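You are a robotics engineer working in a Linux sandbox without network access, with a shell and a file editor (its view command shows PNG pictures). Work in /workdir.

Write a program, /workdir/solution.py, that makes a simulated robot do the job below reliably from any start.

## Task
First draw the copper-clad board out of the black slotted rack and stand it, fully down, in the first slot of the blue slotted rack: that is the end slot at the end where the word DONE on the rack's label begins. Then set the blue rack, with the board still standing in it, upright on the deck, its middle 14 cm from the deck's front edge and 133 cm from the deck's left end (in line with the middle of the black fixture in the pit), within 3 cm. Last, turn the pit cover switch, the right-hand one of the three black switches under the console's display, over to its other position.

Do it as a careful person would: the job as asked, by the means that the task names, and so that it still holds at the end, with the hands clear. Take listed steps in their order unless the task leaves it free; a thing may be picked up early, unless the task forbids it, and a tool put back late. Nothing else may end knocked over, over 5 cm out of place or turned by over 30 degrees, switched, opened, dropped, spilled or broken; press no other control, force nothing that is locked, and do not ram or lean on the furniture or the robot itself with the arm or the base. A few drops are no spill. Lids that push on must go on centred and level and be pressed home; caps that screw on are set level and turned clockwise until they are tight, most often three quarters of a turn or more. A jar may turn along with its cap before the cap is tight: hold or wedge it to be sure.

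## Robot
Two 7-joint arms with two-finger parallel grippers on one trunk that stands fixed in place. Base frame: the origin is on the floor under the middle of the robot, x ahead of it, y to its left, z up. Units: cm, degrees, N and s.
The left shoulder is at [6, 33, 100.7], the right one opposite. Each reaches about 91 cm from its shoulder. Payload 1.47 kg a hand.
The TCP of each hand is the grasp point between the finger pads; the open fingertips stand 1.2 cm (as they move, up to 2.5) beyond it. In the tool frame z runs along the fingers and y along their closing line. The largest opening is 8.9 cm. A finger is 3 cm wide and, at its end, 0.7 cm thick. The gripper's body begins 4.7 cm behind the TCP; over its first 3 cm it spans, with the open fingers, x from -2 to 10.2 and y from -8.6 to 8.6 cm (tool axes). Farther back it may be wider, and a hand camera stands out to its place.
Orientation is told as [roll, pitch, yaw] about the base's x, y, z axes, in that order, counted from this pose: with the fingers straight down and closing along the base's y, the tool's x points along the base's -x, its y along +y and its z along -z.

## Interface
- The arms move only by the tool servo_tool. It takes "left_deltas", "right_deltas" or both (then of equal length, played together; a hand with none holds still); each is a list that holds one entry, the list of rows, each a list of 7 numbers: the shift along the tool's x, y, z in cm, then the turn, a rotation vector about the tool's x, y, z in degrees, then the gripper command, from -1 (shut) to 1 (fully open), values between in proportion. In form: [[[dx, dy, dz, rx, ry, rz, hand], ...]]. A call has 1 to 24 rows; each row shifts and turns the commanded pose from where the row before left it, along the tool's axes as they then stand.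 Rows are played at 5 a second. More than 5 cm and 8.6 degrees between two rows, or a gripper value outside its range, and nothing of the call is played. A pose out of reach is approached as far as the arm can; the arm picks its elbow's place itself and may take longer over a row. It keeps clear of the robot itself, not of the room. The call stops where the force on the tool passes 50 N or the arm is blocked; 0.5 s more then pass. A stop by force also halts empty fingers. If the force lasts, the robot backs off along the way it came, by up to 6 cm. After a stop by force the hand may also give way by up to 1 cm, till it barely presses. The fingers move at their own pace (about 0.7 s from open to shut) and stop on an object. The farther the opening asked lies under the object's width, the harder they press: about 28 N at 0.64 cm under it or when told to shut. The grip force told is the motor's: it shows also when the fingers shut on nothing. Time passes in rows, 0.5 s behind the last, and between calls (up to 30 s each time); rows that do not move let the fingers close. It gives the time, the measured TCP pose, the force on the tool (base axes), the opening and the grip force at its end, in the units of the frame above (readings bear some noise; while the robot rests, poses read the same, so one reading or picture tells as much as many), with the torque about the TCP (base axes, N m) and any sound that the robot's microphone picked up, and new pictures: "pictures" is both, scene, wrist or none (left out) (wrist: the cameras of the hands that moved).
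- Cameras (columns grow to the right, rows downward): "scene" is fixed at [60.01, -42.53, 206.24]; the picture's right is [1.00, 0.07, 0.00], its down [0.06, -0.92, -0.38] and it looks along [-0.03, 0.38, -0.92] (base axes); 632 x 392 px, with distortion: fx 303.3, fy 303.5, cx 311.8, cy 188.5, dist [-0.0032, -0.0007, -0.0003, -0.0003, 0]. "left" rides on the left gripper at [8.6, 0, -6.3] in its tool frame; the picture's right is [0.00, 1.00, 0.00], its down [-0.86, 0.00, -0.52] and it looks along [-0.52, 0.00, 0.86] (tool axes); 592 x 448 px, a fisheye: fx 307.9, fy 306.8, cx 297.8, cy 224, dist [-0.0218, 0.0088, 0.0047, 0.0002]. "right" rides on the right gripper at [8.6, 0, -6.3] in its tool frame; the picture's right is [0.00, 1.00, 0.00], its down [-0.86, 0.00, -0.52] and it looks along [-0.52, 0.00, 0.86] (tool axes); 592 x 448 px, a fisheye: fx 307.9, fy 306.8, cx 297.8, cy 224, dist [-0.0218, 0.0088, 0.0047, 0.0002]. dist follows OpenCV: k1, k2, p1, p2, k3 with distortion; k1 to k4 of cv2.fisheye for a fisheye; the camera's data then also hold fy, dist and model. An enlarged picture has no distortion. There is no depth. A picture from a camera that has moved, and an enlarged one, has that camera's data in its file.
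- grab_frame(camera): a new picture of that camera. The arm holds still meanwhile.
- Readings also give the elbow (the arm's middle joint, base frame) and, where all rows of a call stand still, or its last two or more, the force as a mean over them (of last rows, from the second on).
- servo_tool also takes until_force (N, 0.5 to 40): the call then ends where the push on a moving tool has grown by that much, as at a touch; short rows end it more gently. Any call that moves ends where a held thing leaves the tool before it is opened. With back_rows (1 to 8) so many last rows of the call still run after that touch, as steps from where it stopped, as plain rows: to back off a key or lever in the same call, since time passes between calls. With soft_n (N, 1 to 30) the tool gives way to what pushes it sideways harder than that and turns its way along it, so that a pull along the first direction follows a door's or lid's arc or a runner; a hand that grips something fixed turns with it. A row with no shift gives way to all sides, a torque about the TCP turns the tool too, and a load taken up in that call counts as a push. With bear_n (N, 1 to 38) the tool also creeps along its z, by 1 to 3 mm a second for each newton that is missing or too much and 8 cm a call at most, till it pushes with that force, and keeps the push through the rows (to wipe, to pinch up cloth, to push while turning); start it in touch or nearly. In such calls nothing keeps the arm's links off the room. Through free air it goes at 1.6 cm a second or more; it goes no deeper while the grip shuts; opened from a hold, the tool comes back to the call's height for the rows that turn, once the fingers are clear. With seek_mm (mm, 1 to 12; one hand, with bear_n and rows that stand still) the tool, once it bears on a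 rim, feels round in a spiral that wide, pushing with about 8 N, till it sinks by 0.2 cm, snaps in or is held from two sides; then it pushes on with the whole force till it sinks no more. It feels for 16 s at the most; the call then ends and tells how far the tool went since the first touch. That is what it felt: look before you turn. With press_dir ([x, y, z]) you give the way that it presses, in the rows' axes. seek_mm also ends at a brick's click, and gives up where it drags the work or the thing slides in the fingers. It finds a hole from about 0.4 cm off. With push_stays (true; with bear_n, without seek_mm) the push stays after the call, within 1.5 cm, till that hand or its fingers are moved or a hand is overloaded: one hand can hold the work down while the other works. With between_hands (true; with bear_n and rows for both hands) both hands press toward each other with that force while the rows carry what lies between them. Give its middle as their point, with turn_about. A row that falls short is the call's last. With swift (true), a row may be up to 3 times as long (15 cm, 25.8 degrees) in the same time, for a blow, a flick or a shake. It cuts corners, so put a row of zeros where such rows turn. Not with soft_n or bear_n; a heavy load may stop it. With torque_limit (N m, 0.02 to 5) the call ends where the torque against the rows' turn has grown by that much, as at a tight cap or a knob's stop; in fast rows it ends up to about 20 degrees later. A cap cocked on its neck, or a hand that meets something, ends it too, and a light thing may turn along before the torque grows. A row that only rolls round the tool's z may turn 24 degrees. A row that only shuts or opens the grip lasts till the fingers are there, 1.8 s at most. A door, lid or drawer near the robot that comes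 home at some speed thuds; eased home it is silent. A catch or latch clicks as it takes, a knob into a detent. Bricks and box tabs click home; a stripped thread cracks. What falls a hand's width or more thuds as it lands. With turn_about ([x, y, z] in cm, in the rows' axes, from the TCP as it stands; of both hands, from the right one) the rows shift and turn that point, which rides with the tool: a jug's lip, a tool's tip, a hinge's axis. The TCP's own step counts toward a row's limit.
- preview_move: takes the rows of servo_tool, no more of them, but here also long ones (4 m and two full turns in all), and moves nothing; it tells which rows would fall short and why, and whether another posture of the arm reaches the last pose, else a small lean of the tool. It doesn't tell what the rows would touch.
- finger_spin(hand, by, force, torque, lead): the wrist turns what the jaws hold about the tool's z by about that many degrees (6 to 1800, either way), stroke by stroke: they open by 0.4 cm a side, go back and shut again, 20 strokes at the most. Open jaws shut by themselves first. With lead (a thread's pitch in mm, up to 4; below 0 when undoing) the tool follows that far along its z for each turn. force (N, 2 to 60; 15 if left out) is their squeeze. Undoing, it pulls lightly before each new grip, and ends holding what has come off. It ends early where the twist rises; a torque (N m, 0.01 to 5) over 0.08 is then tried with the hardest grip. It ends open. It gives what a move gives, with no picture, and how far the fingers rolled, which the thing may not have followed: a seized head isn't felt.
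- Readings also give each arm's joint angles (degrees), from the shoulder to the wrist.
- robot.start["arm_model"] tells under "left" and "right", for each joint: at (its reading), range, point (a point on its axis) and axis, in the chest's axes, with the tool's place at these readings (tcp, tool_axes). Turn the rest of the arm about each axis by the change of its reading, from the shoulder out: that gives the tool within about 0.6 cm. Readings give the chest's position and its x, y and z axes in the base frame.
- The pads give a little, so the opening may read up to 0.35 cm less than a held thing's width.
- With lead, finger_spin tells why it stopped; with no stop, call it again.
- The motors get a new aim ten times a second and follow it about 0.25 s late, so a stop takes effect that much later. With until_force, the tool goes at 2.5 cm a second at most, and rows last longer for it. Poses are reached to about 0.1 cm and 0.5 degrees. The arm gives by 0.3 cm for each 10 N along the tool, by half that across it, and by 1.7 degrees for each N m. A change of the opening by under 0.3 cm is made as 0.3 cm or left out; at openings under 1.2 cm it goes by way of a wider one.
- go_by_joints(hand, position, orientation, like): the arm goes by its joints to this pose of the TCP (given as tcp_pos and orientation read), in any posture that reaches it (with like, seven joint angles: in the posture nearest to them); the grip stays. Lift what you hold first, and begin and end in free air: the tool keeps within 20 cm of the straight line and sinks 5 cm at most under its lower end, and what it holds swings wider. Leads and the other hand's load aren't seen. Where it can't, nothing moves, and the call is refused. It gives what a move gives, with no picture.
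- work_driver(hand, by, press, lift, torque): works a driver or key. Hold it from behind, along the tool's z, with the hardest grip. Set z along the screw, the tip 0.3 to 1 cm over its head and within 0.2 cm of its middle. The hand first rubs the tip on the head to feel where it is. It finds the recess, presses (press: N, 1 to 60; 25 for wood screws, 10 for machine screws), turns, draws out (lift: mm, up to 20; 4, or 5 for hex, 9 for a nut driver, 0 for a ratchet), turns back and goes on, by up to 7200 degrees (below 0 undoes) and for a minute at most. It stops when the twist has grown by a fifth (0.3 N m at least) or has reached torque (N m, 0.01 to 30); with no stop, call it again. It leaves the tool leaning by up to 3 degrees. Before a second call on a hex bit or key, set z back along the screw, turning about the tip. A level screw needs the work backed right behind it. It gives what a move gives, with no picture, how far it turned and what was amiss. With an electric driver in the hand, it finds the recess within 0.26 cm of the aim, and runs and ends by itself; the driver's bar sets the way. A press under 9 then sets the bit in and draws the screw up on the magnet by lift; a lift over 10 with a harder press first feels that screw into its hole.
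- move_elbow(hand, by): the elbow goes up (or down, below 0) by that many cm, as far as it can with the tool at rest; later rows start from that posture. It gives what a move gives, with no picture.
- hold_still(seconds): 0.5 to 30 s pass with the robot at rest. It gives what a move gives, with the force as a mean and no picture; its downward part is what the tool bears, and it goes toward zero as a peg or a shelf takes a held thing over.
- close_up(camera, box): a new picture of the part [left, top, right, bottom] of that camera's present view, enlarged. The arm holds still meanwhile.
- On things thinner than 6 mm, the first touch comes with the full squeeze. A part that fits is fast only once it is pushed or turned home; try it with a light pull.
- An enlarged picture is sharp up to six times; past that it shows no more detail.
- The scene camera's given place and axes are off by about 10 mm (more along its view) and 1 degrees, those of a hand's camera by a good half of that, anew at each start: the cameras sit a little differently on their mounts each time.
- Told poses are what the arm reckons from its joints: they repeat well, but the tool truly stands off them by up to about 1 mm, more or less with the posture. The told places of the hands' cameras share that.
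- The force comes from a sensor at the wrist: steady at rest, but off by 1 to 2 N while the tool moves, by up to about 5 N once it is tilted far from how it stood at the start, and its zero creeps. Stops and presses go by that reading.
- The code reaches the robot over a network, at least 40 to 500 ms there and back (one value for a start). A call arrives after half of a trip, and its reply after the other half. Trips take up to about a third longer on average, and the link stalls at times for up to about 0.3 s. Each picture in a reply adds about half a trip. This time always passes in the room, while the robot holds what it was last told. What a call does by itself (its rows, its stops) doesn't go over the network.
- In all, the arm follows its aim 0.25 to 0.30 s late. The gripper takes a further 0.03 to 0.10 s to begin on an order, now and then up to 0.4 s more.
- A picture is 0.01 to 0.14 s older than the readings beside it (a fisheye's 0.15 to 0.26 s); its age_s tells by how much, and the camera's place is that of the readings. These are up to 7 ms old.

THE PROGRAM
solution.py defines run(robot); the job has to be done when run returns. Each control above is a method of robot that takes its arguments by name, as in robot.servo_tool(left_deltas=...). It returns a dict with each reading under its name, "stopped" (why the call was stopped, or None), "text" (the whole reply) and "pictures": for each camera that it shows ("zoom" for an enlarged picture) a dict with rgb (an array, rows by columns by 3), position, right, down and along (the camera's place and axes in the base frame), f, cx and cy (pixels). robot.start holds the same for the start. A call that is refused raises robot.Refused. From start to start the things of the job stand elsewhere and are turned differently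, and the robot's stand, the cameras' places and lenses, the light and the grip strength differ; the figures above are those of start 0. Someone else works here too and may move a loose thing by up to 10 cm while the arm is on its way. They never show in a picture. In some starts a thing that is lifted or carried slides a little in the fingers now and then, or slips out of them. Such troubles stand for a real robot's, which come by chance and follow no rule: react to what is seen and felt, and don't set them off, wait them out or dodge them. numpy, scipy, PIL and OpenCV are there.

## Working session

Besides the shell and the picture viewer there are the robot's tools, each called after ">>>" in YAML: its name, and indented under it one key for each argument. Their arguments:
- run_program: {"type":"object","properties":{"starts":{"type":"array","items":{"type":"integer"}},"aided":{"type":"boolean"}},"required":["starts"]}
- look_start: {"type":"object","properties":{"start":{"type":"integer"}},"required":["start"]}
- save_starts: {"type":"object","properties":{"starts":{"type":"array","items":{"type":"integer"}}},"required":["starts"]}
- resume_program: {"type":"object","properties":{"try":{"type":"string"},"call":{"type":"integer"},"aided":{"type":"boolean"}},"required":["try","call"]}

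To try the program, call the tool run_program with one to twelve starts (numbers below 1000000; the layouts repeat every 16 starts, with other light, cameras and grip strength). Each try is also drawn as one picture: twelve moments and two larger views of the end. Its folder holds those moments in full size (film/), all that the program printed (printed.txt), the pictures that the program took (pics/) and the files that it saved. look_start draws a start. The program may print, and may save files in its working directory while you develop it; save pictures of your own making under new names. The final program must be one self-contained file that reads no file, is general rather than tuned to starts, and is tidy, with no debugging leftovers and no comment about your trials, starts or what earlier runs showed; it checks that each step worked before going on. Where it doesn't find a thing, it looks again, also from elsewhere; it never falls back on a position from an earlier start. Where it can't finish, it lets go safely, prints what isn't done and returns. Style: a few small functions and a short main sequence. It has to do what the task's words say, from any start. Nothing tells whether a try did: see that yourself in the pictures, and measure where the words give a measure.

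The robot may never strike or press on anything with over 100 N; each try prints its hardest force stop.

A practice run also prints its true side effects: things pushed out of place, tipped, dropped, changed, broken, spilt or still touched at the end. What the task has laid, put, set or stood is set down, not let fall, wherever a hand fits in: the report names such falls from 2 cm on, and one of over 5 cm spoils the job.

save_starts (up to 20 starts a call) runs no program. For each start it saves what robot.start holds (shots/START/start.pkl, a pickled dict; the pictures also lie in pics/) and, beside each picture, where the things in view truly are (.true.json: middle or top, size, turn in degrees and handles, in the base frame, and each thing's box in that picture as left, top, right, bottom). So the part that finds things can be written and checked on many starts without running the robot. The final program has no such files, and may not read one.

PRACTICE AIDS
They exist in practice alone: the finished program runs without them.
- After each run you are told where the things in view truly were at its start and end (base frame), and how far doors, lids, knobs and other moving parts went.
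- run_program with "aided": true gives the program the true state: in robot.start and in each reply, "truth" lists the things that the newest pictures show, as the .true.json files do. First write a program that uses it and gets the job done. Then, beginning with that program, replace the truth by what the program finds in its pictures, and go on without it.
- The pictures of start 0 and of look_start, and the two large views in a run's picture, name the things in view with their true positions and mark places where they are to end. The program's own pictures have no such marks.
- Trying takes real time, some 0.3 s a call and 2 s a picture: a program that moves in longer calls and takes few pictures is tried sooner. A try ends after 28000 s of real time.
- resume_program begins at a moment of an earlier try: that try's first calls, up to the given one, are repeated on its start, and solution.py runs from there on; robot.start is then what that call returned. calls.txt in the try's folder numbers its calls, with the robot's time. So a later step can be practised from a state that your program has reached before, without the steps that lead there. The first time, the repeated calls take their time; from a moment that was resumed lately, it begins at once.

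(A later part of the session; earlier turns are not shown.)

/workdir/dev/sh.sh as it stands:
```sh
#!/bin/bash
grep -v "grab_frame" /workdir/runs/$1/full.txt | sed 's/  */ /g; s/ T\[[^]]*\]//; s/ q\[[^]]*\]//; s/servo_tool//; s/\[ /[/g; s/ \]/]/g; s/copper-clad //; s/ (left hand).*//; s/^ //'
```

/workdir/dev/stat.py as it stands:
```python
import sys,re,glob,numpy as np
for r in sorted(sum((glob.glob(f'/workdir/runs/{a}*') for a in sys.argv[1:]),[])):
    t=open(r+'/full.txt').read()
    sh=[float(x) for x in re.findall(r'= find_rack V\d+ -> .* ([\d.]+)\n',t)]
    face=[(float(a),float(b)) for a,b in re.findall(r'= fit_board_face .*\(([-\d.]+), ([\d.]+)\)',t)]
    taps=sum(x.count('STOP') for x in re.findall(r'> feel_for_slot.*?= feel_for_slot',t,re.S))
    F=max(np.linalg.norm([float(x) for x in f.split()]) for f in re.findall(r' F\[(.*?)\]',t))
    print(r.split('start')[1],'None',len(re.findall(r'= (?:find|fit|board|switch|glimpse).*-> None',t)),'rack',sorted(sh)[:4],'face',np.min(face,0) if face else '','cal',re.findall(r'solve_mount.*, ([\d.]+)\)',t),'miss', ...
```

>>> run_program:
  starts: [410,411,412,413,414,415,416,417,418,419,420,421]

```text
start 410: the program ran to its end; ended at 204 s after 103 calls; force stops 0; side effects: none; picture: runs/015_start410/film.png
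truly, at the start (base frame, cm): copper-clad board middle [60.0, 18.6, 93.7], turned -90.0 degrees; first slot of the done rack top [55.7, -12.2, 86.7], turned -90.0 degrees; done rack middle [55.7, -19.7, 89.0], turned -90.0 degrees; front deck top [50.0, -35.0, 86.0], turned -90.0 degrees; first cover switch middle [85.7, 0.0, 105.0], turned to 0.0 degrees (shut 0.0, open 60.0); first supply cupboard latch middle [39.3, -10.0, 79.1], turned to 0.0 degrees (shut 0.0, open 90.0); waiting rack middle [60.0, 11.0, 89.0], turned -90.0 degrees
truly, at the end (base frame, cm): copper-clad board middle [50.3, -30.8, 93.7], turned 91.0 degrees; first slot of the done rack top [50.3, -30.6, 86.7], turned -89.0 degrees; done rack middle [50.4, -38.1, 89.0], turned -89.0 degrees; front deck top [50.0, -35.0, 86.0], turned -90.0 degrees; first cover switch middle [85.7, 0.0, 105.0], turned to 60.0 degrees (shut 0.0, open 60.0); first stop button middle [85.0, -0.5, 95.2], slid to 0.0 (shut 0.0, open 0.5); first vacuum switch middle [85.7, 10.0, 105.0], turned to 0.0 degrees (shut 0.0, open 60.0); first reset button middle [86.2, 6.0, 95.2], slid to -0.0 (shut 0.0, open 0.4); first start button middle [86.2, 12.0, 95.2], slid to -0.0 (shut 0.0, open 0.4); waiting rack middle [60.0, 11.0, 89.0], turned -90.0 degrees; first pattern switch middle [85.7, 20.0, 105.0], turned to 0.0 degrees (shut 0.0, open 60.0); first mains switch middle [85.7, 20.0, 95.2], turned to 90.0 degrees (shut 0.0, open 90.0); first pit shutter middle [77.0, -34.6, 85.7], slid to 19.98 (shut 20.0, open 0.0); first hood door middle [90.0, -37.6, 105.5], turned to 0.0 degrees (shut 0.0, open 110.0); first chuck fixture middle [77.2, -38.3, 77.8], slid to 0.0 (shut 0.0, open 32.3)
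truly, parts that move: first cover switch turns from 0 (shut) to 60 (open) degrees: 0 at the start, 0 to 60 on the way, 60 at the end; first supply cupboard latch turns from 0 (shut) to 90 (open) degrees: 0 at the start, 0 to 0 on the way, 0 at the end; first filter cupboard latch turns from 0 (shut) to 90 (open) degrees: 0 at the start, 0 to 0 on the way, 0 at the end; first stop button slides from 0 (shut) to 5 (open) mm: 0 at the start, 0 to 0 on the way, 0 at the end; first vacuum switch turns from 0 (shut) to 60 (open) degrees: 0 at the start, 0 to 0 on the way, 0 at the end; first reset button slides from 0 (shut) to 4 (open) mm: -0 at the start, -0 to -0 on the way, -0 at the end; first chuck fixture slides from 0 (shut) to 323 (open) mm: 0 at the start, 0 to 0 on the way, 0 at the end; first hood door turns from 0 (shut) to 110 (open) degrees: 0 at the start, 0 to 0 on the way, 0 at the end
The job is done.
{'n': 103, 'solve_mount': 2, 'take_board': 1, 'line_up': 1, 'draw_up': 1, 'carry_rack': 1, 'read_switch': 2} 36

start 411: the program ran to its end; ended at 226 s after 117 calls; force stops 0; side effects: none; picture: runs/015_start411/film.png
truly, at the start (base frame, cm): copper-clad board middle [55.0, 18.6, 93.7], turned -90.0 degrees; first slot of the done rack top [52.7, -12.1, 86.7], turned -90.0 degrees; done rack middle [52.7, -19.6, 89.0], turned -90.0 degrees; front deck top [45.0, -35.0, 86.0], turned -90.0 degrees; first cover switch middle [80.7, 0.0, 105.0], turned to 0.0 degrees (shut 0.0, open 60.0); waiting rack middle [55.0, 11.0, 89.0], turned -90.0 degrees
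truly, at the end (base frame, cm): copper-clad board middle [45.4, -30.9, 93.7], turned 90.0 degrees; first slot of the done rack top [45.4, -30.8, 86.7], turned -90.0 degrees; done rack middle [45.4, -38.3, 89.0], turned -90.0 degrees; front deck top [45.0, -35.0, 86.0], turned -90.0 degrees; first cover switch middle [80.7, 0.0, 105.0], turned to 60.0 degrees (shut 0.0, open 60.0); first stop button middle [80.0, -0.5, 95.2], slid to 0.0 (shut 0.0, open 0.5); first vacuum switch middle [80.7, 10.0, 105.0], turned to 0.0 degrees (shut 0.0, open 60.0); first reset button middle [81.2, 6.0, 95.2], slid to -0.0 (shut 0.0, open 0.4); first start button middle [81.2, 12.0, 95.2], slid to -0.0 (shut 0.0, open 0.4); waiting rack middle [55.0, 10.8, 89.0], turned -90.0 degrees; first pattern switch middle [80.7, 20.0, 105.0], turned to 0.0 degrees (shut 0.0, open 60.0); first mains switch middle [80.7, 20.0, 95.2], turned to 90.0 degrees (shut 0.0, open 90.0); first pit shutter middle [72.0, -34.6, 85.7], slid to 19.98 (shut 20.0, open 0.0); first hood door middle [85.0, -37.6, 105.5], turned to 0.0 degrees (shut 0.0, open 110.0); first chuck fixture middle [72.2, -38.3, 77.8], slid to 0.0 (shut 0.0, open 32.3)
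truly, parts that move: first cover switch turns from 0 (shut) to 60 (open) degrees: 0 at the start, 0 to 60 on the way, 60 at the end; first filter cupboard latch turns from 0 (shut) to 90 (open) degrees: 0 at the start, 0 to 0 on the way, 0 at the end; first pattern switch turns from 0 (shut) to 60 (open) degrees: 0 at the start, 0 to 0 on the way, 0 at the end; first vacuum switch turns from 0 (shut) to 60 (open) degrees: 0 at the start, 0 to 0 on the way, 0 at the end; first supply cupboard latch turns from 0 (shut) to 90 (open) degrees: 0 at the start, 0 to 0 on the way, 0 at the end; first stop button slides from 0 (shut) to 5 (open) mm: 0 at the start, 0 to 0 on the way, 0 at the end; first reset button slides from 0 (shut) to 4 (open) mm: -0 at the start, -0 to -0 on the way, -0 at the end; first hood door turns from 0 (shut) to 110 (open) degrees: 0 at the start, 0 to 0 on the way, 0 at the end
The job is done.
{'n': 117, 'solve_mount': 2, 'take_board': 1, 'line_up': 2, 'draw_up': 2, 'carry_rack': 1, 'read_switch': 2} 41

start 412: the program ran to its end; ended at 246 s after 115 calls; force stops 0; side effects: none; picture: runs/015_start412/film.png
truly, at the start (base frame, cm): copper-clad board middle [55.0, 28.6, 93.7], turned -90.0 degrees; first slot of the done rack top [51.9, 6.2, 86.7], turned -90.0 degrees; done rack middle [51.9, -1.3, 89.0], turned -90.0 degrees; front deck top [45.0, -25.0, 86.0], turned -90.0 degrees; first cover switch middle [80.7, 10.0, 105.0], turned to 0.0 degrees (shut 0.0, open 60.0); waiting rack middle [55.0, 21.0, 89.0], turned -90.0 degrees; first supply cupboard latch middle [34.3, 0.0, 79.1], turned to 0.0 degrees (shut 0.0, open 90.0)
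truly, at the end (base frame, cm): copper-clad board middle [45.0, -21.0, 93.7], turned 89.0 degrees; first slot of the done rack top [45.0, -20.9, 86.7], turned -91.0 degrees; done rack middle [44.9, -28.4, 89.0], turned -91.0 degrees; front deck top [45.0, -25.0, 86.0], turned -90.0 degrees; first cover switch middle [80.7, 10.0, 105.0], turned to 59.9 degrees (shut 0.0, open 60.0); first stop button middle [80.0, 9.5, 95.2], slid to 0.0 (shut 0.0, open 0.5); first vacuum switch middle [80.7, 20.0, 105.0], turned to 0.0 degrees (shut 0.0, open 60.0); first reset button middle [81.2, 16.0, 95.2], slid to -0.0 (shut 0.0, open 0.4); first start button middle [81.2, 22.0, 95.2], slid to -0.0 (shut 0.0, open 0.4); waiting rack middle [55.0, 21.0, 89.0], turned -90.0 degrees; first pattern switch middle [80.7, 30.0, 105.0], turned to 0.0 degrees (shut 0.0, open 60.0); first mains switch middle [80.7, 30.0, 95.2], turned to 90.0 degrees (shut 0.0, open 90.0); first pit shutter middle [72.0, -24.6, 85.7], slid to 19.98 (shut 20.0, open 0.0); first hood door middle [85.0, -27.6, 105.5], turned to 0.0 degrees (shut 0.0, open 110.0); first chuck fixture middle [72.2, -28.3, 77.8], slid to 0.0 (shut 0.0, open 32.3)
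truly, parts that move: first cover switch turns from 0 (shut) to 60 (open) degrees: 0 at the start, 0 to 59.9 on the way, 59.9 at the end; first supply cupboard latch turns from 0 (shut) to 90 (open) degrees: 0 at the start, 0 to 0 on the way, 0 at the end; first filter cupboard latch turns from 0 (shut) to 90 (open) degrees: 0 at the start, 0 to 0 on the way, 0 at the end; first vacuum switch turns from 0 (shut) to 60 (open) degrees: 0 at the start, 0 to 0 on the way, 0 at the end; first pattern switch turns from 0 (shut) to 60 (open) degrees: 0 at the start, 0 to 0 on the way, 0 at the end; first stop button slides from 0 (shut) to 5 (open) mm: 0 at the start, 0 to 0 on the way, 0 at the end; first reset button slides from 0 (shut) to 4 (open) mm: -0 at the start, -0 to -0 on the way, -0 at the end; first start button slides from 0 (shut) to 4 (open) mm: -0 at the start, -0 to -0 on the way, -0 at the end
The job is done.
{'n': 115, 'solve_mount': 2, 'take_board': 1, 'line_up': 1, 'draw_up': 1, 'carry_rack': 1, 'read_switch': 2} 36

start 413: the program ran to its end; ended at 223 s after 103 calls; force stops 0; side effects: none; picture: runs/015_start413/film.png
truly, at the start (base frame, cm): copper-clad board middle [60.0, 23.6, 93.7], turned -90.0 degrees; first slot of the done rack top [55.7, 1.8, 86.7], turned -90.0 degrees; done rack middle [55.7, -5.7, 89.0], turned -90.0 degrees; front deck top [50.0, -30.0, 86.0], turned -90.0 degrees; first cover switch middle [85.7, 5.0, 105.0], turned to 0.0 degrees (shut 0.0, open 60.0); waiting rack middle [60.0, 16.0, 89.0], turned -90.0 degrees
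truly, at the end (base frame, cm): copper-clad board middle [50.3, -25.1, 93.7], turned -90.0 degrees; first slot of the done rack top [50.3, -25.2, 86.7], turned -90.0 degrees; done rack middle [50.3, -32.7, 89.0], turned -90.0 degrees; front deck top [50.0, -30.0, 86.0], turned -90.0 degrees; first cover switch middle [85.7, 5.0, 105.0], turned to 60.0 degrees (shut 0.0, open 60.0); first stop button middle [85.0, 4.5, 95.2], slid to 0.0 (shut 0.0, open 0.5); first vacuum switch middle [85.7, 15.0, 105.0], turned to 0.0 degrees (shut 0.0, open 60.0); first reset button middle [86.2, 11.0, 95.2], slid to -0.0 (shut 0.0, open 0.4); first start button middle [86.2, 17.0, 95.2], slid to -0.0 (shut 0.0, open 0.4); waiting rack middle [60.0, 16.0, 89.0], turned -90.0 degrees; first pattern switch middle [85.7, 25.0, 105.0], turned to 0.0 degrees (shut 0.0, open 60.0); first mains switch middle [85.7, 25.0, 95.2], turned to 90.0 degrees (shut 0.0, open 90.0); first pit shutter middle [77.0, -29.6, 85.7], slid to 19.98 (shut 20.0, open 0.0); first hood door middle [90.0, -32.6, 105.5], turned to 0.0 degrees (shut 0.0, open 110.0); first chuck fixture middle [77.2, -33.3, 77.8], slid to 0.0 (shut 0.0, open 32.3)
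truly, parts that move: first cover switch turns from 0 (shut) to 60 (open) degrees: 0 at the start, 0 to 60 on the way, 60 at the end; first filter cupboard latch turns from 0 (shut) to 90 (open) degrees: 0 at the start, 0 to 0 on the way, 0 at the end; first supply cupboard latch turns from 0 (shut) to 90 (open) degrees: 0 at the start, 0 to 0 on the way, 0 at the end; first stop button slides from 0 (shut) to 5 (open) mm: 0 at the start, 0 to 0 on the way, 0 at the end; first vacuum switch turns from 0 (shut) to 60 (open) degrees: 0 at the start, 0 to 0 on the way, 0 at the end; first reset button slides from 0 (shut) to 4 (open) mm: -0 at the start, -0 to -0 on the way, -0 at the end; first start button slides from 0 (shut) to 4 (open) mm: -0 at the start, -0 to -0 on the way, -0 at the end; first pattern switch turns from 0 (shut) to 60 (open) degrees: 0 at the start, 0 to 0 on the way, 0 at the end
The job is done.
{'n': 103, 'solve_mount': 2, 'take_board': 1, 'line_up': 1, 'draw_up': 1, 'carry_rack': 1, 'read_switch': 2} 36

start 414: the program ran to its end; ended at 227 s after 116 calls; force stops 0; side effects: none; picture: runs/015_start414/film.png
truly, at the start (base frame, cm): copper-clad board middle [60.0, 23.6, 93.7], turned -90.0 degrees; first slot of the done rack top [54.3, -9.7, 86.7], turned -90.0 degrees; done rack middle [54.3, -17.2, 89.0], turned -90.0 degrees; front deck top [50.0, -30.0, 86.0], turned -90.0 degrees; first cover switch middle [85.7, 5.0, 105.0], turned to 0.0 degrees (shut 0.0, open 60.0)
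truly, at the end (base frame, cm): copper-clad board middle [50.4, -26.1, 93.7], turned 90.0 degrees; first slot of the done rack top [50.2, -26.0, 86.7], turned -90.0 degrees; done rack middle [50.1, -33.5, 89.0], turned -90.0 degrees; front deck top [50.0, -30.0, 86.0], turned -90.0 degrees; first cover switch middle [85.7, 5.0, 105.0], turned to 60.0 degrees (shut 0.0, open 60.0); first stop button middle [85.0, 4.5, 95.2], slid to 0.0 (shut 0.0, open 0.5); first vacuum switch middle [85.7, 15.0, 105.0], turned to 0.0 degrees (shut 0.0, open 60.0); first reset button middle [86.2, 11.0, 95.2], slid to -0.0 (shut 0.0, open 0.4); first start button middle [86.2, 17.0, 95.2], slid to -0.0 (shut 0.0, open 0.4); waiting rack middle [60.0, 15.9, 89.0], turned -90.0 degrees; first pattern switch middle [85.7, 25.0, 105.0], turned to 0.0 degrees (shut 0.0, open 60.0); first mains switch middle [85.7, 25.0, 95.2], turned to 90.0 degrees (shut 0.0, open 90.0); first pit shutter middle [77.0, -29.6, 85.7], slid to 19.98 (shut 20.0, open 0.0); first hood door middle [90.0, -32.6, 105.5], turned to 0.0 degrees (shut 0.0, open 110.0); first chuck fixture middle [77.2, -33.3, 77.8], slid to 0.0 (shut 0.0, open 32.3)
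truly, parts that move: first cover switch turns from 0 (shut) to 60 (open) degrees: 0 at the start, 0 to 60 on the way, 60 at the end; first filter cupboard latch turns from 0 (shut) to 90 (open) degrees: 0 at the start, 0 to 0 on the way, 0 at the end; first supply cupboard latch turns from 0 (shut) to 90 (open) degrees: 0 at the start, 0 to 0 on the way, 0 at the end; first stop button slides from 0 (shut) to 5 (open) mm: 0 at the start, 0 to 0 on the way, 0 at the end; first vacuum switch turns from 0 (shut) to 60 (open) degrees: 0 at the start, 0 to 0 on the way, 0 at the end; first reset button slides from 0 (shut) to 4 (open) mm: -0 at the start, -0 to -0 on the way, -0 at the end; first chuck fixture slides from 0 (shut) to 323 (open) mm: 0 at the start, 0 to 0 on the way, 0 at the end; first hood door turns from 0 (shut) to 110 (open) degrees: 0 at the start, 0 to 0 on the way, 0 at the end
The job is done.
{'n': 116, 'solve_mount': 2, 'take_board': 1, 'line_up': 1, 'draw_up': 1, 'carry_rack': 2, 'read_switch': 2} 38

start 415: the program ran to its end; ended at 218 s after 109 calls; force stops 0; side effects: none; picture: runs/015_start415/film.png
truly, at the start (base frame, cm): copper-clad board middle [60.0, 18.6, 93.7], turned -90.0 degrees; first slot of the done rack top [56.7, -6.4, 86.7], turned -90.0 degrees; done rack middle [56.7, -13.9, 89.0], turned -90.0 degrees; front deck top [50.0, -35.0, 86.0], turned -90.0 degrees; first cover switch middle [85.7, 0.0, 105.0], turned to 0.0 degrees (shut 0.0, open 60.0); first supply cupboard latch middle [39.3, -10.0, 79.1], turned to 0.0 degrees (shut 0.0, open 90.0)
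truly, at the end (base frame, cm): copper-clad board middle [50.5, -30.3, 93.7], turned 90.0 degrees; first slot of the done rack top [50.4, -30.3, 86.7], turned -90.0 degrees; done rack middle [50.4, -37.8, 89.0], turned -90.0 degrees; front deck top [50.0, -35.0, 86.0], turned -90.0 degrees; first cover switch middle [85.7, 0.0, 105.0], turned to 60.0 degrees (shut 0.0, open 60.0); first stop button middle [85.0, -0.5, 95.2], slid to 0.0 (shut 0.0, open 0.5); first vacuum switch middle [85.7, 10.0, 105.0], turned to 0.0 degrees (shut 0.0, open 60.0); first reset button middle [86.2, 6.0, 95.2], slid to -0.0 (shut 0.0, open 0.4); first start button middle [86.2, 12.0, 95.2], slid to -0.0 (shut 0.0, open 0.4); waiting rack middle [60.0, 11.0, 89.0], turned -90.0 degrees; first pattern switch middle [85.7, 20.0, 105.0], turned to 0.0 degrees (shut 0.0, open 60.0); first mains switch middle [85.7, 20.0, 95.2], turned to 90.0 degrees (shut 0.0, open 90.0); first pit shutter middle [77.0, -34.6, 85.7], slid to 19.98 (shut 20.0, open 0.0); first hood door middle [90.1, -37.6, 105.5], turned to 0.0 degrees (shut 0.0, open 110.0); first chuck fixture middle [77.2, -38.3, 77.8], slid to 0.0 (shut 0.0, open 32.3)
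truly, parts that move: first cover switch turns from 0 (shut) to 60 (open) degrees: 0 at the start, 0 to 60 on the way, 60 at the end; first supply cupboard latch turns from 0 (shut) to 90 (open) degrees: 0 at the start, 0 to 0 on the way, 0 at the end; first filter cupboard latch turns from 0 (shut) to 90 (open) degrees: 0 at the start, 0 to 0 on the way, 0 at the end; first stop button slides from 0 (shut) to 5 (open) mm: 0 at the start, 0 to 0 on the way, 0 at the end; first vacuum switch turns from 0 (shut) to 60 (open) degrees: 0 at the start, 0 to 0 on the way, 0 at the end; first reset button slides from 0 (shut) to 4 (open) mm: -0 at the start, -0 to -0 on the way, -0 at the end; first start button slides from 0 (shut) to 4 (open) mm: -0 at the start, -0 to -0 on the way, -0 at the end; first pattern switch turns from 0 (shut) to 60 (open) degrees: 0 at the start, 0 to 0 on the way, 0 at the end
The job is done.
{'n': 109, 'solve_mount': 2, 'take_board': 1, 'line_up': 1, 'draw_up': 1, 'carry_rack': 1, 'read_switch': 2} 36

start 416: the program ran to its end; ended at 207 s after 108 calls; force stops 1, the hardest at 50 N; side effects: none; picture: runs/015_start416/film.png
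truly, at the start (base frame, cm): copper-clad board middle [65.0, 23.6, 93.7], turned -90.0 degrees; first slot of the done rack top [60.5, 0.2, 86.7], turned -90.0 degrees; done rack middle [60.5, -7.3, 89.0], turned -90.0 degrees; front deck top [55.0, -30.0, 86.0], turned -90.0 degrees; first cover switch middle [90.7, 5.0, 105.0], turned to 0.0 degrees (shut 0.0, open 60.0); first supply cupboard latch middle [44.3, -5.0, 79.1], turned to 0.0 degrees (shut 0.0, open 90.0)
truly, at the end (base frame, cm): copper-clad board middle [55.3, -24.9, 93.7], turned 90.0 degrees; first slot of the done rack top [55.4, -24.8, 86.7], turned -90.0 degrees; done rack middle [55.4, -32.3, 89.0], turned -90.0 degrees; front deck top [55.0, -30.0, 86.0], turned -90.0 degrees; first cover switch middle [90.7, 5.0, 105.0], turned to 60.0 degrees (shut 0.0, open 60.0); first stop button middle [90.0, 4.5, 95.2], slid to 0.0 (shut 0.0, open 0.5); first vacuum switch middle [90.7, 15.0, 105.0], turned to 0.0 degrees (shut 0.0, open 60.0); first reset button middle [91.2, 11.0, 95.2], slid to -0.0 (shut 0.0, open 0.4); first start button middle [91.2, 17.0, 95.2], slid to -0.0 (shut 0.0, open 0.4); waiting rack middle [65.0, 16.0, 89.0], turned -90.0 degrees; first pattern switch middle [90.7, 25.0, 105.0], turned to 0.0 degrees (shut 0.0, open 60.0); first mains switch middle [90.7, 25.0, 95.2], turned to 90.0 degrees (shut 0.0, open 90.0); first pit shutter middle [82.0, -29.6, 85.7], slid to 19.98 (shut 20.0, open 0.0); first hood door middle [95.0, -32.6, 105.5], turned to 0.0 degrees (shut 0.0, open 110.0); first chuck fixture middle [82.2, -33.3, 77.8], slid to 0.0 (shut 0.0, open 32.3)
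truly, parts that move: first cover switch turns from 0 (shut) to 60 (open) degrees: 0 at the start, 0 to 60 on the way, 60 at the end; first supply cupboard latch turns from 0 (shut) to 90 (open) degrees: 0 at the start, 0 to 0 on the way, 0 at the end; first filter cupboard latch turns from 0 (shut) to 90 (open) degrees: 0 at the start, 0 to 0 on the way, 0 at the end; first stop button slides from 0 (shut) to 5 (open) mm: 0 at the start, 0 to 0 on the way, 0 at the end; first vacuum switch turns from 0 (shut) to 60 (open) degrees: 0 at the start, 0 to 0 on the way, 0 at the end; first reset button slides from 0 (shut) to 4 (open) mm: -0 at the start, -0 to -0 on the way, -0 at the end; first start button slides from 0 (shut) to 4 (open) mm: -0 at the start, -0 to -0 on the way, -0 at the end; first pattern switch turns from 0 (shut) to 60 (open) degrees: 0 at the start, 0 to 0 on the way, 0 at the end
The job is done.
{'n': 108, 'solve_mount': 2, 'take_board': 1, 'line_up': 1, 'draw_up': 1, 'carry_rack': 1, 'read_switch': 2} 38

start 417: the program ran to its end; ended at 259 s after 128 calls; force stops 0; side effects: none; picture: runs/015_start417/film.png
truly, at the start (base frame, cm): copper-clad board middle [60.0, 23.6, 93.7], turned -90.0 degrees; first slot of the done rack top [56.2, -3.9, 86.7], turned -90.0 degrees; done rack middle [56.2, -11.4, 89.0], turned -90.0 degrees; front deck top [50.0, -30.0, 86.0], turned -90.0 degrees; first cover switch middle [85.7, 5.0, 105.0], turned to 0.0 degrees (shut 0.0, open 60.0); first supply cupboard latch middle [39.3, -5.0, 79.1], turned to 0.0 degrees (shut 0.0, open 90.0)
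truly, at the end (base frame, cm): copper-clad board middle [50.6, -25.9, 93.7], turned 90.0 degrees; first slot of the done rack top [50.6, -25.7, 86.7], turned -90.0 degrees; done rack middle [50.6, -33.2, 89.0], turned -90.0 degrees; front deck top [50.0, -30.0, 86.0], turned -90.0 degrees; first cover switch middle [85.7, 5.0, 105.0], turned to 60.0 degrees (shut 0.0, open 60.0); first stop button middle [85.0, 4.5, 95.2], slid to 0.0 (shut 0.0, open 0.5); first vacuum switch middle [85.7, 15.0, 105.0], turned to 0.0 degrees (shut 0.0, open 60.0); first reset button middle [86.2, 11.0, 95.2], slid to -0.0 (shut 0.0, open 0.4); first start button middle [86.2, 17.0, 95.2], slid to -0.0 (shut 0.0, open 0.4); waiting rack middle [60.0, 15.9, 89.0], turned -90.0 degrees; first pattern switch middle [85.7, 25.0, 105.0], turned to 0.0 degrees (shut 0.0, open 60.0); first mains switch middle [85.7, 25.0, 95.2], turned to 90.0 degrees (shut 0.0, open 90.0); first pit shutter middle [77.0, -29.6, 85.7], slid to 19.98 (shut 20.0, open 0.0); first hood door middle [90.0, -32.6, 105.5], turned to 0.0 degrees (shut 0.0, open 110.0); first chuck fixture middle [77.2, -33.3, 77.8], slid to 0.0 (shut 0.0, open 32.3)
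truly, parts that move: first cover switch turns from 0 (shut) to 60 (open) degrees: 0 at the start, 0 to 60 on the way, 60 at the end; first supply cupboard latch turns from 0 (shut) to 90 (open) degrees: 0 at the start, 0 to 0 on the way, 0 at the end; first filter cupboard latch turns from 0 (shut) to 90 (open) degrees: 0 at the start, 0 to 0 on the way, 0 at the end; first stop button slides from 0 (shut) to 5 (open) mm: 0 at the start, 0 to 0 on the way, 0 at the end; first vacuum switch turns from 0 (shut) to 60 (open) degrees: 0 at the start, 0 to 0 on the way, 0 at the end; first reset button slides from 0 (shut) to 4 (open) mm: -0 at the start, -0 to -0 on the way, -0 at the end; first start button slides from 0 (shut) to 4 (open) mm: -0 at the start, -0 to -0 on the way, -0 at the end; first chuck fixture slides from 0 (shut) to 323 (open) mm: 0 at the start, 0 to 0 on the way, 0 at the end
The job is done.
{'n': 128, 'solve_mount': 2, 'take_board': 1, 'line_up': 1, 'draw_up': 1, 'carry_rack': 3, 'read_switch': 2} 39

start 418: the program ran to its end; ended at 213 s after 103 calls; force stops 0; side effects: none; picture: runs/015_start418/film.png
truly, at the start (base frame, cm): copper-clad board middle [60.0, 23.6, 93.7], turned -90.0 degrees; first slot of the done rack top [57.6, -2.7, 86.7], turned -90.0 degrees; done rack middle [57.6, -10.2, 89.0], turned -90.0 degrees; front deck top [50.0, -30.0, 86.0], turned -90.0 degrees; first cover switch middle [85.7, 5.0, 105.0], turned to 0.0 degrees (shut 0.0, open 60.0); waiting rack middle [60.0, 16.0, 89.0], turned -90.0 degrees; first supply cupboard latch middle [39.3, -5.0, 79.1], turned to 0.0 degrees (shut 0.0, open 90.0)
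truly, at the end (base frame, cm): copper-clad board middle [50.3, -25.9, 93.7], turned 90.0 degrees; first slot of the done rack top [50.4, -25.8, 86.7], turned -90.0 degrees; done rack middle [50.4, -33.3, 89.0], turned -90.0 degrees; front deck top [50.0, -30.0, 86.0], turned -90.0 degrees; first cover switch middle [85.7, 5.0, 105.0], turned to 60.0 degrees (shut 0.0, open 60.0); first stop button middle [85.0, 4.5, 95.2], slid to 0.0 (shut 0.0, open 0.5); first vacuum switch middle [85.7, 15.0, 105.0], turned to 0.0 degrees (shut 0.0, open 60.0); first reset button middle [86.2, 11.0, 95.2], slid to -0.0 (shut 0.0, open 0.4); first start button middle [86.2, 17.0, 95.2], slid to -0.0 (shut 0.0, open 0.4); waiting rack middle [60.0, 16.0, 89.0], turned -90.0 degrees; first pattern switch middle [85.7, 25.0, 105.0], turned to 0.0 degrees (shut 0.0, open 60.0); first mains switch middle [85.7, 25.0, 95.2], turned to 90.0 degrees (shut 0.0, open 90.0); first pit shutter middle [77.0, -29.6, 85.7], slid to 19.98 (shut 20.0, open 0.0); first hood door middle [90.0, -32.6, 105.5], turned to 0.0 degrees (shut 0.0, open 110.0); first chuck fixture middle [77.2, -33.3, 77.8], slid to 0.0 (shut 0.0, open 32.3)
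truly, parts that move: first cover switch turns from 0 (shut) to 60 (open) degrees: 0 at the start, 0 to 60 on the way, 60 at the end; first supply cupboard latch turns from 0 (shut) to 90 (open) degrees: 0 at the start, 0 to 0 on the way, 0 at the end; first filter cupboard latch turns from 0 (shut) to 90 (open) degrees: 0 at the start, 0 to 0 on the way, 0 at the end; first stop button slides from 0 (shut) to 5 (open) mm: 0 at the start, 0 to 0 on the way, 0 at the end; first vacuum switch turns from 0 (shut) to 60 (open) degrees: 0 at the start, 0 to 0 on the way, 0 at the end; first reset button slides from 0 (shut) to 4 (open) mm: -0 at the start, -0 to -0 on the way, -0 at the end; first start button slides from 0 (shut) to 4 (open) mm: -0 at the start, -0 to -0 on the way, -0 at the end; first pattern switch turns from 0 (shut) to 60 (open) degrees: 0 at the start, 0 to 0 on the way, 0 at the end
The job is done.
{'n': 103, 'solve_mount': 2, 'take_board': 1, 'line_up': 1, 'draw_up': 1, 'carry_rack': 1, 'read_switch': 2} 36

start 419: the program ran to its end; ended at 211 s after 103 calls; force stops 0; side effects: none; picture: runs/015_start419/film.png
truly, at the start (base frame, cm): copper-clad board middle [60.0, 23.6, 93.7], turned -90.0 degrees; first slot of the done rack top [58.4, 1.2, 86.7], turned -90.0 degrees; done rack middle [58.4, -6.3, 89.0], turned -90.0 degrees; front deck top [50.0, -30.0, 86.0], turned -90.0 degrees; first cover switch middle [85.7, 5.0, 105.0], turned to 0.0 degrees (shut 0.0, open 60.0); waiting rack middle [60.0, 16.0, 89.0], turned -90.0 degrees
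truly, at the end (base frame, cm): copper-clad board middle [50.7, -25.4, 93.7], turned 90.0 degrees; first slot of the done rack top [50.7, -25.3, 86.7], turned -90.0 degrees; done rack middle [50.7, -32.8, 89.0], turned -90.0 degrees; front deck top [50.0, -30.0, 86.0], turned -90.0 degrees; first cover switch middle [85.7, 5.0, 105.0], turned to 60.0 degrees (shut 0.0, open 60.0); first stop button middle [85.0, 4.5, 95.2], slid to 0.0 (shut 0.0, open 0.5); first vacuum switch middle [85.7, 15.0, 105.0], turned to 0.0 degrees (shut 0.0, open 60.0); first reset button middle [86.2, 11.0, 95.2], slid to -0.0 (shut 0.0, open 0.4); first start button middle [86.2, 17.0, 95.2], slid to -0.0 (shut 0.0, open 0.4); waiting rack middle [60.0, 16.0, 89.0], turned -90.0 degrees; first pattern switch middle [85.7, 25.0, 105.0], turned to 0.0 degrees (shut 0.0, open 60.0); first mains switch middle [85.7, 25.0, 95.2], turned to 90.0 degrees (shut 0.0, open 90.0); first pit shutter middle [77.0, -29.6, 85.7], slid to 19.98 (shut 20.0, open 0.0); first hood door middle [90.0, -32.6, 105.5], turned to 0.0 degrees (shut 0.0, open 110.0); first chuck fixture middle [77.2, -33.3, 77.8], slid to 0.0 (shut 0.0, open 32.3)
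truly, parts that move: first cover switch turns from 0 (shut) to 60 (open) degrees: 0 at the start, 0 to 60 on the way, 60 at the end; first filter cupboard latch turns from 0 (shut) to 90 (open) degrees: 0 at the start, 0 to 0 on the way, 0 at the end; first supply cupboard latch turns from 0 (shut) to 90 (open) degrees: 0 at the start, 0 to 0 on the way, 0 at the end; first stop button slides from 0 (shut) to 5 (open) mm: 0 at the start, 0 to 0 on the way, 0 at the end; first vacuum switch turns from 0 (shut) to 60 (open) degrees: 0 at the start, 0 to 0 on the way, 0 at the end; first reset button slides from 0 (shut) to 4 (open) mm: -0 at the start, -0 to -0 on the way, -0 at the end; first start button slides from 0 (shut) to 4 (open) mm: -0 at the start, -0 to -0 on the way, -0 at the end; first pattern switch turns from 0 (shut) to 60 (open) degrees: 0 at the start, 0 to 0 on the way, 0 at the end
The job is done.
{'n': 103, 'solve_mount': 2, 'take_board': 1, 'line_up': 1, 'draw_up': 1, 'carry_rack': 1, 'read_switch': 2} 36

start 420: the program ran to its end; ended at 221 s after 107 calls; force stops 0; side effects: none; picture: runs/015_start420/film.png
truly, at the start (base frame, cm): copper-clad board middle [60.0, 18.6, 93.7], turned -90.0 degrees; first slot of the done rack top [55.2, -5.7, 86.7], turned -90.0 degrees; done rack middle [55.2, -13.2, 89.0], turned -90.0 degrees; front deck top [50.0, -35.0, 86.0], turned -90.0 degrees; first cover switch middle [85.7, 0.0, 105.0], turned to 0.0 degrees (shut 0.0, open 60.0); first supply cupboard latch middle [39.3, -10.0, 79.1], turned to 0.0 degrees (shut 0.0, open 90.0)
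truly, at the end (base frame, cm): copper-clad board middle [50.8, -30.8, 93.7], turned 90.0 degrees; first slot of the done rack top [50.6, -30.7, 86.7], turned -90.0 degrees; done rack middle [50.6, -38.2, 89.0], turned -90.0 degrees; front deck top [50.0, -35.0, 86.0], turned -90.0 degrees; first cover switch middle [85.7, 0.0, 105.0], turned to 60.0 degrees (shut 0.0, open 60.0); first stop button middle [85.0, -0.5, 95.2], slid to 0.0 (shut 0.0, open 0.5); first vacuum switch middle [85.7, 10.0, 105.0], turned to 0.0 degrees (shut 0.0, open 60.0); first reset button middle [86.2, 6.0, 95.2], slid to -0.0 (shut 0.0, open 0.4); first start button middle [86.2, 12.0, 95.2], slid to -0.0 (shut 0.0, open 0.4); waiting rack middle [60.0, 11.0, 89.0], turned -90.0 degrees; first pattern switch middle [85.7, 20.0, 105.0], turned to 0.0 degrees (shut 0.0, open 60.0); first mains switch middle [85.7, 20.0, 95.2], turned to 90.0 degrees (shut 0.0, open 90.0); first pit shutter middle [77.0, -34.6, 85.7], slid to 19.98 (shut 20.0, open 0.0); first hood door middle [90.0, -37.6, 105.5], turned to 0.0 degrees (shut 0.0, open 110.0); first chuck fixture middle [77.2, -38.3, 77.8], slid to 0.0 (shut 0.0, open 32.3)
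truly, parts that move: first cover switch turns from 0 (shut) to 60 (open) degrees: 0 at the start, 0 to 60 on the way, 60 at the end; first supply cupboard latch turns from 0 (shut) to 90 (open) degrees: 0 at the start, 0 to 0 on the way, 0 at the end; first filter cupboard latch turns from 0 (shut) to 90 (open) degrees: 0 at the start, 0 to 0 on the way, 0 at the end; first stop button slides from 0 (shut) to 5 (open) mm: 0 at the start, 0 to 0 on the way, 0 at the end; first vacuum switch turns from 0 (shut) to 60 (open) degrees: 0 at the start, 0 to 0 on the way, 0 at the end; first reset button slides from 0 (shut) to 4 (open) mm: -0 at the start, -0 to -0 on the way, -0 at the end; first start button slides from 0 (shut) to 4 (open) mm: -0 at the start, -0 to -0 on the way, -0 at the end; first chuck fixture slides from 0 (shut) to 323 (open) mm: 0 at the start, 0 to 0 on the way, 0 at the end
The job is done.
{'n': 107, 'solve_mount': 2, 'take_board': 1, 'line_up': 1, 'draw_up': 1, 'carry_rack': 1, 'read_switch': 2} 36

start 421: the program ran to its end; ended at 218 s after 104 calls; force stops 0; side effects: none; picture: runs/015_start421/film.png
truly, at the start (base frame, cm): copper-clad board middle [55.0, 23.6, 93.7], turned -90.0 degrees; first slot of the done rack top [53.4, 1.1, 86.7], turned -90.0 degrees; done rack middle [53.4, -6.4, 89.0], turned -90.0 degrees; front deck top [45.0, -30.0, 86.0], turned -90.0 degrees; first cover switch middle [80.7, 5.0, 105.0], turned to 0.0 degrees (shut 0.0, open 60.0); waiting rack middle [55.0, 16.0, 89.0], turned -90.0 degrees; first supply cupboard latch middle [34.3, -5.0, 79.1], turned to 0.0 degrees (shut 0.0, open 90.0)
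truly, at the end (base frame, cm): copper-clad board middle [44.9, -26.1, 93.7], turned 90.0 degrees; first slot of the done rack top [45.0, -25.9, 86.7], turned -90.0 degrees; done rack middle [44.9, -33.4, 89.0], turned -90.0 degrees; front deck top [45.0, -30.0, 86.0], turned -90.0 degrees; first cover switch middle [80.7, 5.0, 105.0], turned to 60.0 degrees (shut 0.0, open 60.0); first stop button middle [80.0, 4.5, 95.2], slid to 0.0 (shut 0.0, open 0.5); first vacuum switch middle [80.7, 15.0, 105.0], turned to 0.0 degrees (shut 0.0, open 60.0); first reset button middle [81.2, 11.0, 95.2], slid to -0.0 (shut 0.0, open 0.4); first start button middle [81.2, 17.0, 95.2], slid to -0.0 (shut 0.0, open 0.4); waiting rack middle [55.0, 15.9, 89.0], turned -90.0 degrees; first pattern switch middle [80.7, 25.0, 105.0], turned to 0.0 degrees (shut 0.0, open 60.0); first mains switch middle [80.7, 25.0, 95.2], turned to 90.0 degrees (shut 0.0, open 90.0); first pit shutter middle [72.0, -29.6, 85.7], slid to 19.98 (shut 20.0, open 0.0); first hood door middle [85.0, -32.6, 105.5], turned to 0.0 degrees (shut 0.0, open 110.0); first chuck fixture middle [72.2, -33.3, 77.8], slid to 0.0 (shut 0.0, open 32.3)
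truly, parts that move: first cover switch turns from 0 (shut) to 60 (open) degrees: 0 at the start, 0 to 60 on the way, 60 at the end; first supply cupboard latch turns from 0 (shut) to 90 (open) degrees: 0 at the start, 0 to 0 on the way, 0 at the end; first filter cupboard latch turns from 0 (shut) to 90 (open) degrees: 0 at the start, 0 to 0 on the way, 0 at the end; first vacuum switch turns from 0 (shut) to 60 (open) degrees: 0 at the start, 0 to 0 on the way, 0 at the end; first pattern switch turns from 0 (shut) to 60 (open) degrees: 0 at the start, 0 to 0 on the way, 0 at the end; first stop button slides from 0 (shut) to 5 (open) mm: 0 at the start, 0 to 0 on the way, 0 at the end; first reset button slides from 0 (shut) to 4 (open) mm: -0 at the start, -0 to -0 on the way, -0 at the end; first start button slides from 0 (shut) to 4 (open) mm: -0 at the start, -0 to -0 on the way, -0 at the end
The job is done.
{'n': 104, 'solve_mount': 2, 'take_board': 1, 'line_up': 1, 'draw_up': 1, 'carry_rack': 1, 'read_switch': 2} 36
```

```bash
cd /workdir && python3 dev/stat.py 015; grep -n "STOP" runs/015_start416/full.txt | cut -c1-330; dev/sh.sh 015_start416 | sed -n '/> turn_switch/,$p' | cut -c1-150 | grep -v close_up | head -40
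```

```text
410 None 0 rack [0.773, 0.85, 0.928, 0.935] face [0.186 0.672] cal ['0.164', '0.298'] miss 0 stops 1 F7 reach 0
411 None 0 rack [0.789, 0.914, 0.915, 0.927] face [0.178 0.609] cal ['0.172', '0.272'] miss 0 stops 2 F7 reach 0
412 None 0 rack [0.774, 0.912, 0.927, 0.949] face [0.199 0.766] cal ['0.197', '0.245'] miss 2 stops 3 F7 reach 0
413 None 0 rack [0.792, 0.892, 0.918, 0.932] face [0.169 0.75 ] cal ['0.226', '0.290'] miss 0 stops 1 F7 reach 0
414 None 2 rack [0.609, 0.795, 0.901, 0.906] face [0.188 0.594] cal ['0.207', '0.254'] miss 0 stops 3 F7 reach 0
415 None 0 rack [0.725, 0.759, 0.836, 0.872] face [0.173 0.781] cal ['0.200', '0.333'] miss 0 stops 1 F7 reach 0
416 None 0 rack [0.789, 0.867, 0.89, 0.922] face [0.194 0.766] cal ['0.208', '0.249'] miss 0 stops 3 F7 reach 0
417 None 2 rack [0.638, 0.773, 0.787, 0.913] face [0.166 0.594] cal ['0.191', '0.309'] miss 0 stops 5 F8 reach 0
418 None 0 rack [0.755, 0.868, 0.898, 0.915] face [0.157 0.781] cal ['0.257', '0.338'] miss 0 stops 2 F7 reach 0
419 None 0 rack [0.767, 0.815, 0.911, 0.93] face [0.175 0.531] cal ['0.258', '0.218'] miss 0 stops 1 F7 reach 0
420 None 0 rack [0.775, 0.926, 0.926, 0.931] face [0.145 0.734] cal ['0.245', '0.267'] miss 1 stops 2 F7 reach 0
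421 None 0 rack [0.754, 0.901, 0.907, 0.91] face [0.176 0.766] cal ['0.211', '0.299'] miss 0 stops 2 F7 reach 0
114:    #58 servo_tool left t=118.1 [60.37  0.21 99.32] [   0.3   23.8 -179.7] F[ 0.1  0.5 -1. ] T[-0.05  0.04 -0.03] w0.13 q[ 40  17  -6  98 -16  46  44] 4 STOP stopped in row 15 (left hand): the force on the tool changed by as much as was asked; the commanded pose now lies on the row's line, as far along as t
150:    #79 servo_tool right t=165.8 [ 46.83 -31.77  90.31] [-0.7 -0.7 90. ] F[-0.8 -0.6 -5. ] T[0.07 0.37 0.01] w3.48 q[ -6  -7   8 136   2  50  90] 8 STOP stopped in row 9 (right hand): the force on the tool changed by as much as was asked; the commanded pose now lies on the row's line, as far along as t
189:  #99 servo_tool left t=194.4 [ 87.72   4.97 104.88] [  63.2   55.6 -122.1] F[0.7 0.7 1.1] T[ 0.01 -0.05  0.04] w0.83 q[   4   56   28   53 -111   16  123]  STOP stopped in row 1 (left hand): the force on the tool passed its limit at 50 N (the readings are from after the stop); the commanded pose is now the mea
> turn_switch
> search_switch
#87  left t=179.4 [61.37 17.99 115.92] [0. 72.8 179.3] F[0.3 0.7 0.7] w8.89 
= switch_pixel -> [399.6 141.89] 
#89  left t=181.9 [61.26 6. 115.94] [0.2 73.2 179.7] F[0.2 0.8 1.] w8.89 
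= switch_pixel -> [309.19 140.] 
= triangulate -> ([91.45 5.02 104.64], 0.036) 
= search_switch -> P[91.45 5.02 104.64 0. 0. -0.] 
> read_switch
#91  left t=184.9 [78.31 11.88 107.61] [0.1 73.2 179.7] F[0.1 1. 0.9] w8.89 
#94  left t=187.2 [78.28 0.88 105.61] [0.1 73.2 179.7] F[0.1 0.9 0.8] w8.89 
= triangulate -> ([89.06 5.57 105.81], 0.026) 
= stripe_angle -> -30.253 
= stripe_angle -> -30.371 
= read_switch -> (P[89.06 5.07 104.95 0. 0. -0.], -30.312) 
#97  left t=189.7 [82.92 4.89 104.91] [63.3 55.6 -122.] F[0.1 1. 0.7] w3.12 
#98  left t=193.3 [87.7 4.86 104.95] [63.3 55.6 -122.] F[0. 0.9 0.9] w3.12 6
#99  left t=194.4 [87.72 4.97 104.88] [63.2 55.6 -122.1] F[0.7 0.7 1.1] w0.83 STOP stopped in row 1
#100  left t=198.6 [87.71 5.14 104.88] [-62.3 55.7 121.9] F[-1.4 4.1 1.4] w0.83 heard: click
#101  left t=199.9 [87.72 4.96 104.86] [-63.5 55.6 120.4] F[0. 0.8 0.7] w3.12 
#102  left t=201.9 [80.73 5.01 104.92] [-63.5 55.6 120.4] F[0.1 0.7 0.7] w3.12 
> read_switch
#103  left t=204.0 [78.36 12. 107.62] [-0.2 73. 179.4] F[0.4 0.7 0.5] w8.89 
#106  left t=206.2 [78.3 1.02 105.54] [-0.2 73. 179.4] F[0.1 1. 0.4] w8.89 
= triangulate -> ([89.11 4.56 105.79], 0.019) 
= stripe_angle -> 29.794 
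= stripe_angle -> 29.759 
= read_switch -> (P[89.11 5.05 104.93 0. 0. -0.], 29.776) 
= turn_switch -> None 
```

```bash
cd /workdir && dev/sh.sh 015_start417 | sed -n '/> place_rack/,/= place_rack/p' | cut -c1-110 | grep -v "^>"; dev/sh.sh 015_start411 | grep -v "^> \|= sight_board\| right t" | sed -n '/= line_up/,/= draw_up/p' | head -14| cut -c1-130
```

```text
#66  right t=137.8 [50.22 -14.61 108.05] [-0.5 0. 90.6] F[-0.3 -0.1 -0.2] w6.7 
= find_rack V24 -> P[56.02 -11.32 86.16 0. 0. -0.47] 0.978
#68  right t=141.6 [47.48 -10.73 102.9] [-0.3 0. 89.9] F[-0.2 -0.1 -0.3] w6.7 
#69  right t=147.1 [47.47 -10.74 91.4] [-0.2 0. 89.9] F[-0.6 -0.2 -0.3] w6.7 5
#70  right t=148.7 [47.51 -10.75 89.96] [-0.3 0. 89.9] F[-0.2 0.1 0.1] w6.7 5
#71  right t=150.2 [47.51 -10.76 89.99] [-0.3 0. 89.9] F[-1.3 -1. 1.5] w3.48 
#72  right t=152.0 [47.48 -10.73 91.4] [-0.1 0.2 89.9] F[0.1 0.4 -7.3] w3.48 
#73  right t=155.1 [42.67 -10.83 91.72] [-0.3 -0.4 90.4] F[-1.1 0.4 0.1] w3.63 4 STOP stopped in row 12 (right
#74  right t=156.1 [42.71 -10.81 91.69] [-0.4 -0.2 90.4] F[-1.9 -0.5 1.6] w3.48 8 STOP stopped in row 2 (right
#75  right t=157.3 [42.71 -10.81 91.69] [-0.4 -0.2 90.4] F[-0.4 0. -0.3] w6.7 
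#76  right t=159.6 [42.67 -10.84 99.67] [-0.4 -0.2 90.4] F[-0.6 -0.2 -0.4] w6.7 
= carry_rack -> P[51.19 -11.24 86.16 0. 0. 0.4] 
#77  right t=161.3 [45.16 -14.32 108.11] [-0.1 0.2 90.4] F[-0.4 -0.4 -0.3] w6.7 
= find_rack V25 -> P[51.16 -11.37 86.15 0. 0. -0.02] 0.992
#79  right t=164.9 [42.65 -10.86 102.8] [0.1 0.3 89.9] F[-0.1 0.1 -0.2] w6.7 
#80  right t=170.3 [42.61 -10.9 91.31] [0.1 0.3 89.8] F[-0.2 0. -0.1] w6.7 5
#81  right t=172.0 [42.62 -10.91 89.82] [0.1 0.3 89.8] F[-0.3 0.1 -0.2] w6.7 5
#82  right t=173.5 [42.66 -10.91 89.86] [0.1 0.3 89.9] F[0.6 0.2 -0.2] w3.51 
#83  right t=175.7 [42.54 -10.91 91.31] [0.2 0.5 89.8] F[-0.2 0.2 -7.5] w3.48 
#84  right t=177.1 [41.87 -10.91 91.32] [0.1 0.2 89.8] F[-0.1 0.1 -7.1] w3.48 4
#85  right t=179.0 [41.81 -13. 91.4] [0.1 0.2 89.8] F[-0.5 0.4 -7.1] w3.51 4 STOP stopped in row 6 (right hand
#86  right t=181.1 [41.8 -12.99 90.64] [-0.6 -0.4 89.8] F[-0.3 0.4 -6.7] w3.48 8 STOP stopped in row 7 (right 
#87  right t=183.0 [41.78 -12.99 90.66] [-0.6 -0.3 89.8] F[-0.4 0.9 0.2] w6.7 
#88  right t=185.3 [41.92 -12.92 98.68] [0. 0.1 89.8] F[-0.5 -0.1 -0.4] w6.7 
= carry_rack -> P[50.3 -13.54 86.15 0. 0. -0.2] 
#89  right t=186.9 [44.57 -16.32 108.24] [0.4 0.5 89.8] F[-0.2 0.3 -0.3] w6.7 
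= find_rack V26 -> P[50.24 -13.54 86.16 0. 0. -0.52] 0.981
#91  right t=190.6 [41.96 -12.88 102.84] [0.6 0.6 89.6] F[-0.5 0.1 0.] w6.7 
#92  right t=196.0 [41.81 -12.88 91.3] [0.7 0.7 89.6] F[-0.5 0.3 -0.1] w6.7 5
#93  right t=197.7 [41.76 -12.92 89.89] [0.6 0.7 89.6] F[-0.2 0.3 0.1] w6.7 5
#94  right t=199.2 [41.79 -12.92 89.91] [0.5 0.6 89.6] F[0.2 0.5 0.1] w3.48 
#95  right t=201.0 [41.71 -12.97 91.44] [0.8 0.8 89.6] F[-0.2 0. -6.8] w3.48 
#96  right t=202.3 [41.93 -13.11 91.44] [0.8 0.5 90.1] F[-0.5 0. -7.5] w3.48 4
#97  right t=208.6 [41.99 -25.07 91.6] [0.7 0.6 90.1] F[-0.4 0.4 -7.] w3.48 4
#98  right t=212.6 [42.03 -32.51 91.71] [0.7 0.6 90.1] F[-0.5 0.2 -7.1] w3.48 4
#99  right t=215.4 [42.01 -32.53 90.15] [0. 0.5 90.1] F[-0.2 -0.3 -5.5] w3.48 8
#100  right t=217.5 [42.04 -32.53 90.17] [-0.2 0.6 90.1] F[-0.2 -0.1 -0.3] w6.7 
#101  right t=220.5 [42.11 -32.41 98.05] [0.6 0.5 90.2] F[-0.2 0.2 -0.5] w6.7 
= carry_rack -> P[50.4 -33.02 86.16 0. 0. -0.] 
#102  right t=222.4 [44.72 -35.88 108.42] [0.6 0.5 90.2] F[-0.2 0.2 -0.5] w6.7 
= find_rack V27 -> P[50.43 -33.12 86.2 0. 0. -0.28] 0.992
#104  right t=226.9 [50.75 -45.28 113.28] [0.5 -34.1 89.7] F[0.1 -0.7 -1.3] w6.7 
#105  right t=228.1 [50.73 -45.26 113.29] [0.5 -34.1 89.7] F[0.1 -0.7 -1.4] w6.7 
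= fit_board_face V28 -> P[50.55 -25.62 93.75 0. -0.12 -0.28] (0.186, 0.594)
= sight_board -> P[50.55 -25.62 93.75 0. -0.12 -0.28] 
= board_stands -> True 
= place_rack -> None 
= line_up -> P[52.8 -19.68 85.85 0. 0. 0.19] 
#51  left t=108.2 [52.64 -12.32 103.15] [-0.1 25.3 179.8] F[-0.6 -0.5 -1.3] w0.11 2.5
#52  left t=109.4 [52.54 -12.14 103.] [-0.1 25.3 179.8] F[-0.5 -0.6 -1.3] w0.11 
#53  left t=112.8 [52.61 -12.1 101.47] [-0.1 25.3 179.8] F[-0.5 -0.5 -1.3] w0.11 2.5
= feel_for_slot -> True 
#54  left t=116.7 [52.72 -12.14 97.56] [0. 25.1 179.8] F[-0.2 -0.3 0.4] w0.11 4 STOP stopped in row 17
= fit_board_edge V20 -> P[52.88 -12.27 93.94 -0. 0.15 0.1] (1.000, [-0.03 0.03])
= find_rack V20 -> P[52.76 -19.73 85.83 0. 0. 0.22] 0.914
= fit_board_face V21 -> P[52.82 -12.27 93.97 -0. 0.45 0.1] (0.181, 0.609)
#58  left t=123.8 [52.69 -12.15 104.39] [0. 25.1 179.9] F[-0.4 -0.3 -1.4] w0.11 
= fit_board_face V22 -> P[52.85 -12.28 100.78 -0. 0.21 0.2] (0.284, 0.828)
= draw_up -> None 
= line_up -> P[52.8 -19.72 85.83 0. 0. 0.2] 
#65  left t=132.8 [52.5 -12.15 103.02] [0. 25.4 -179.7] F[-0.6 -0.4 -1.4] w0.11 2.5
```

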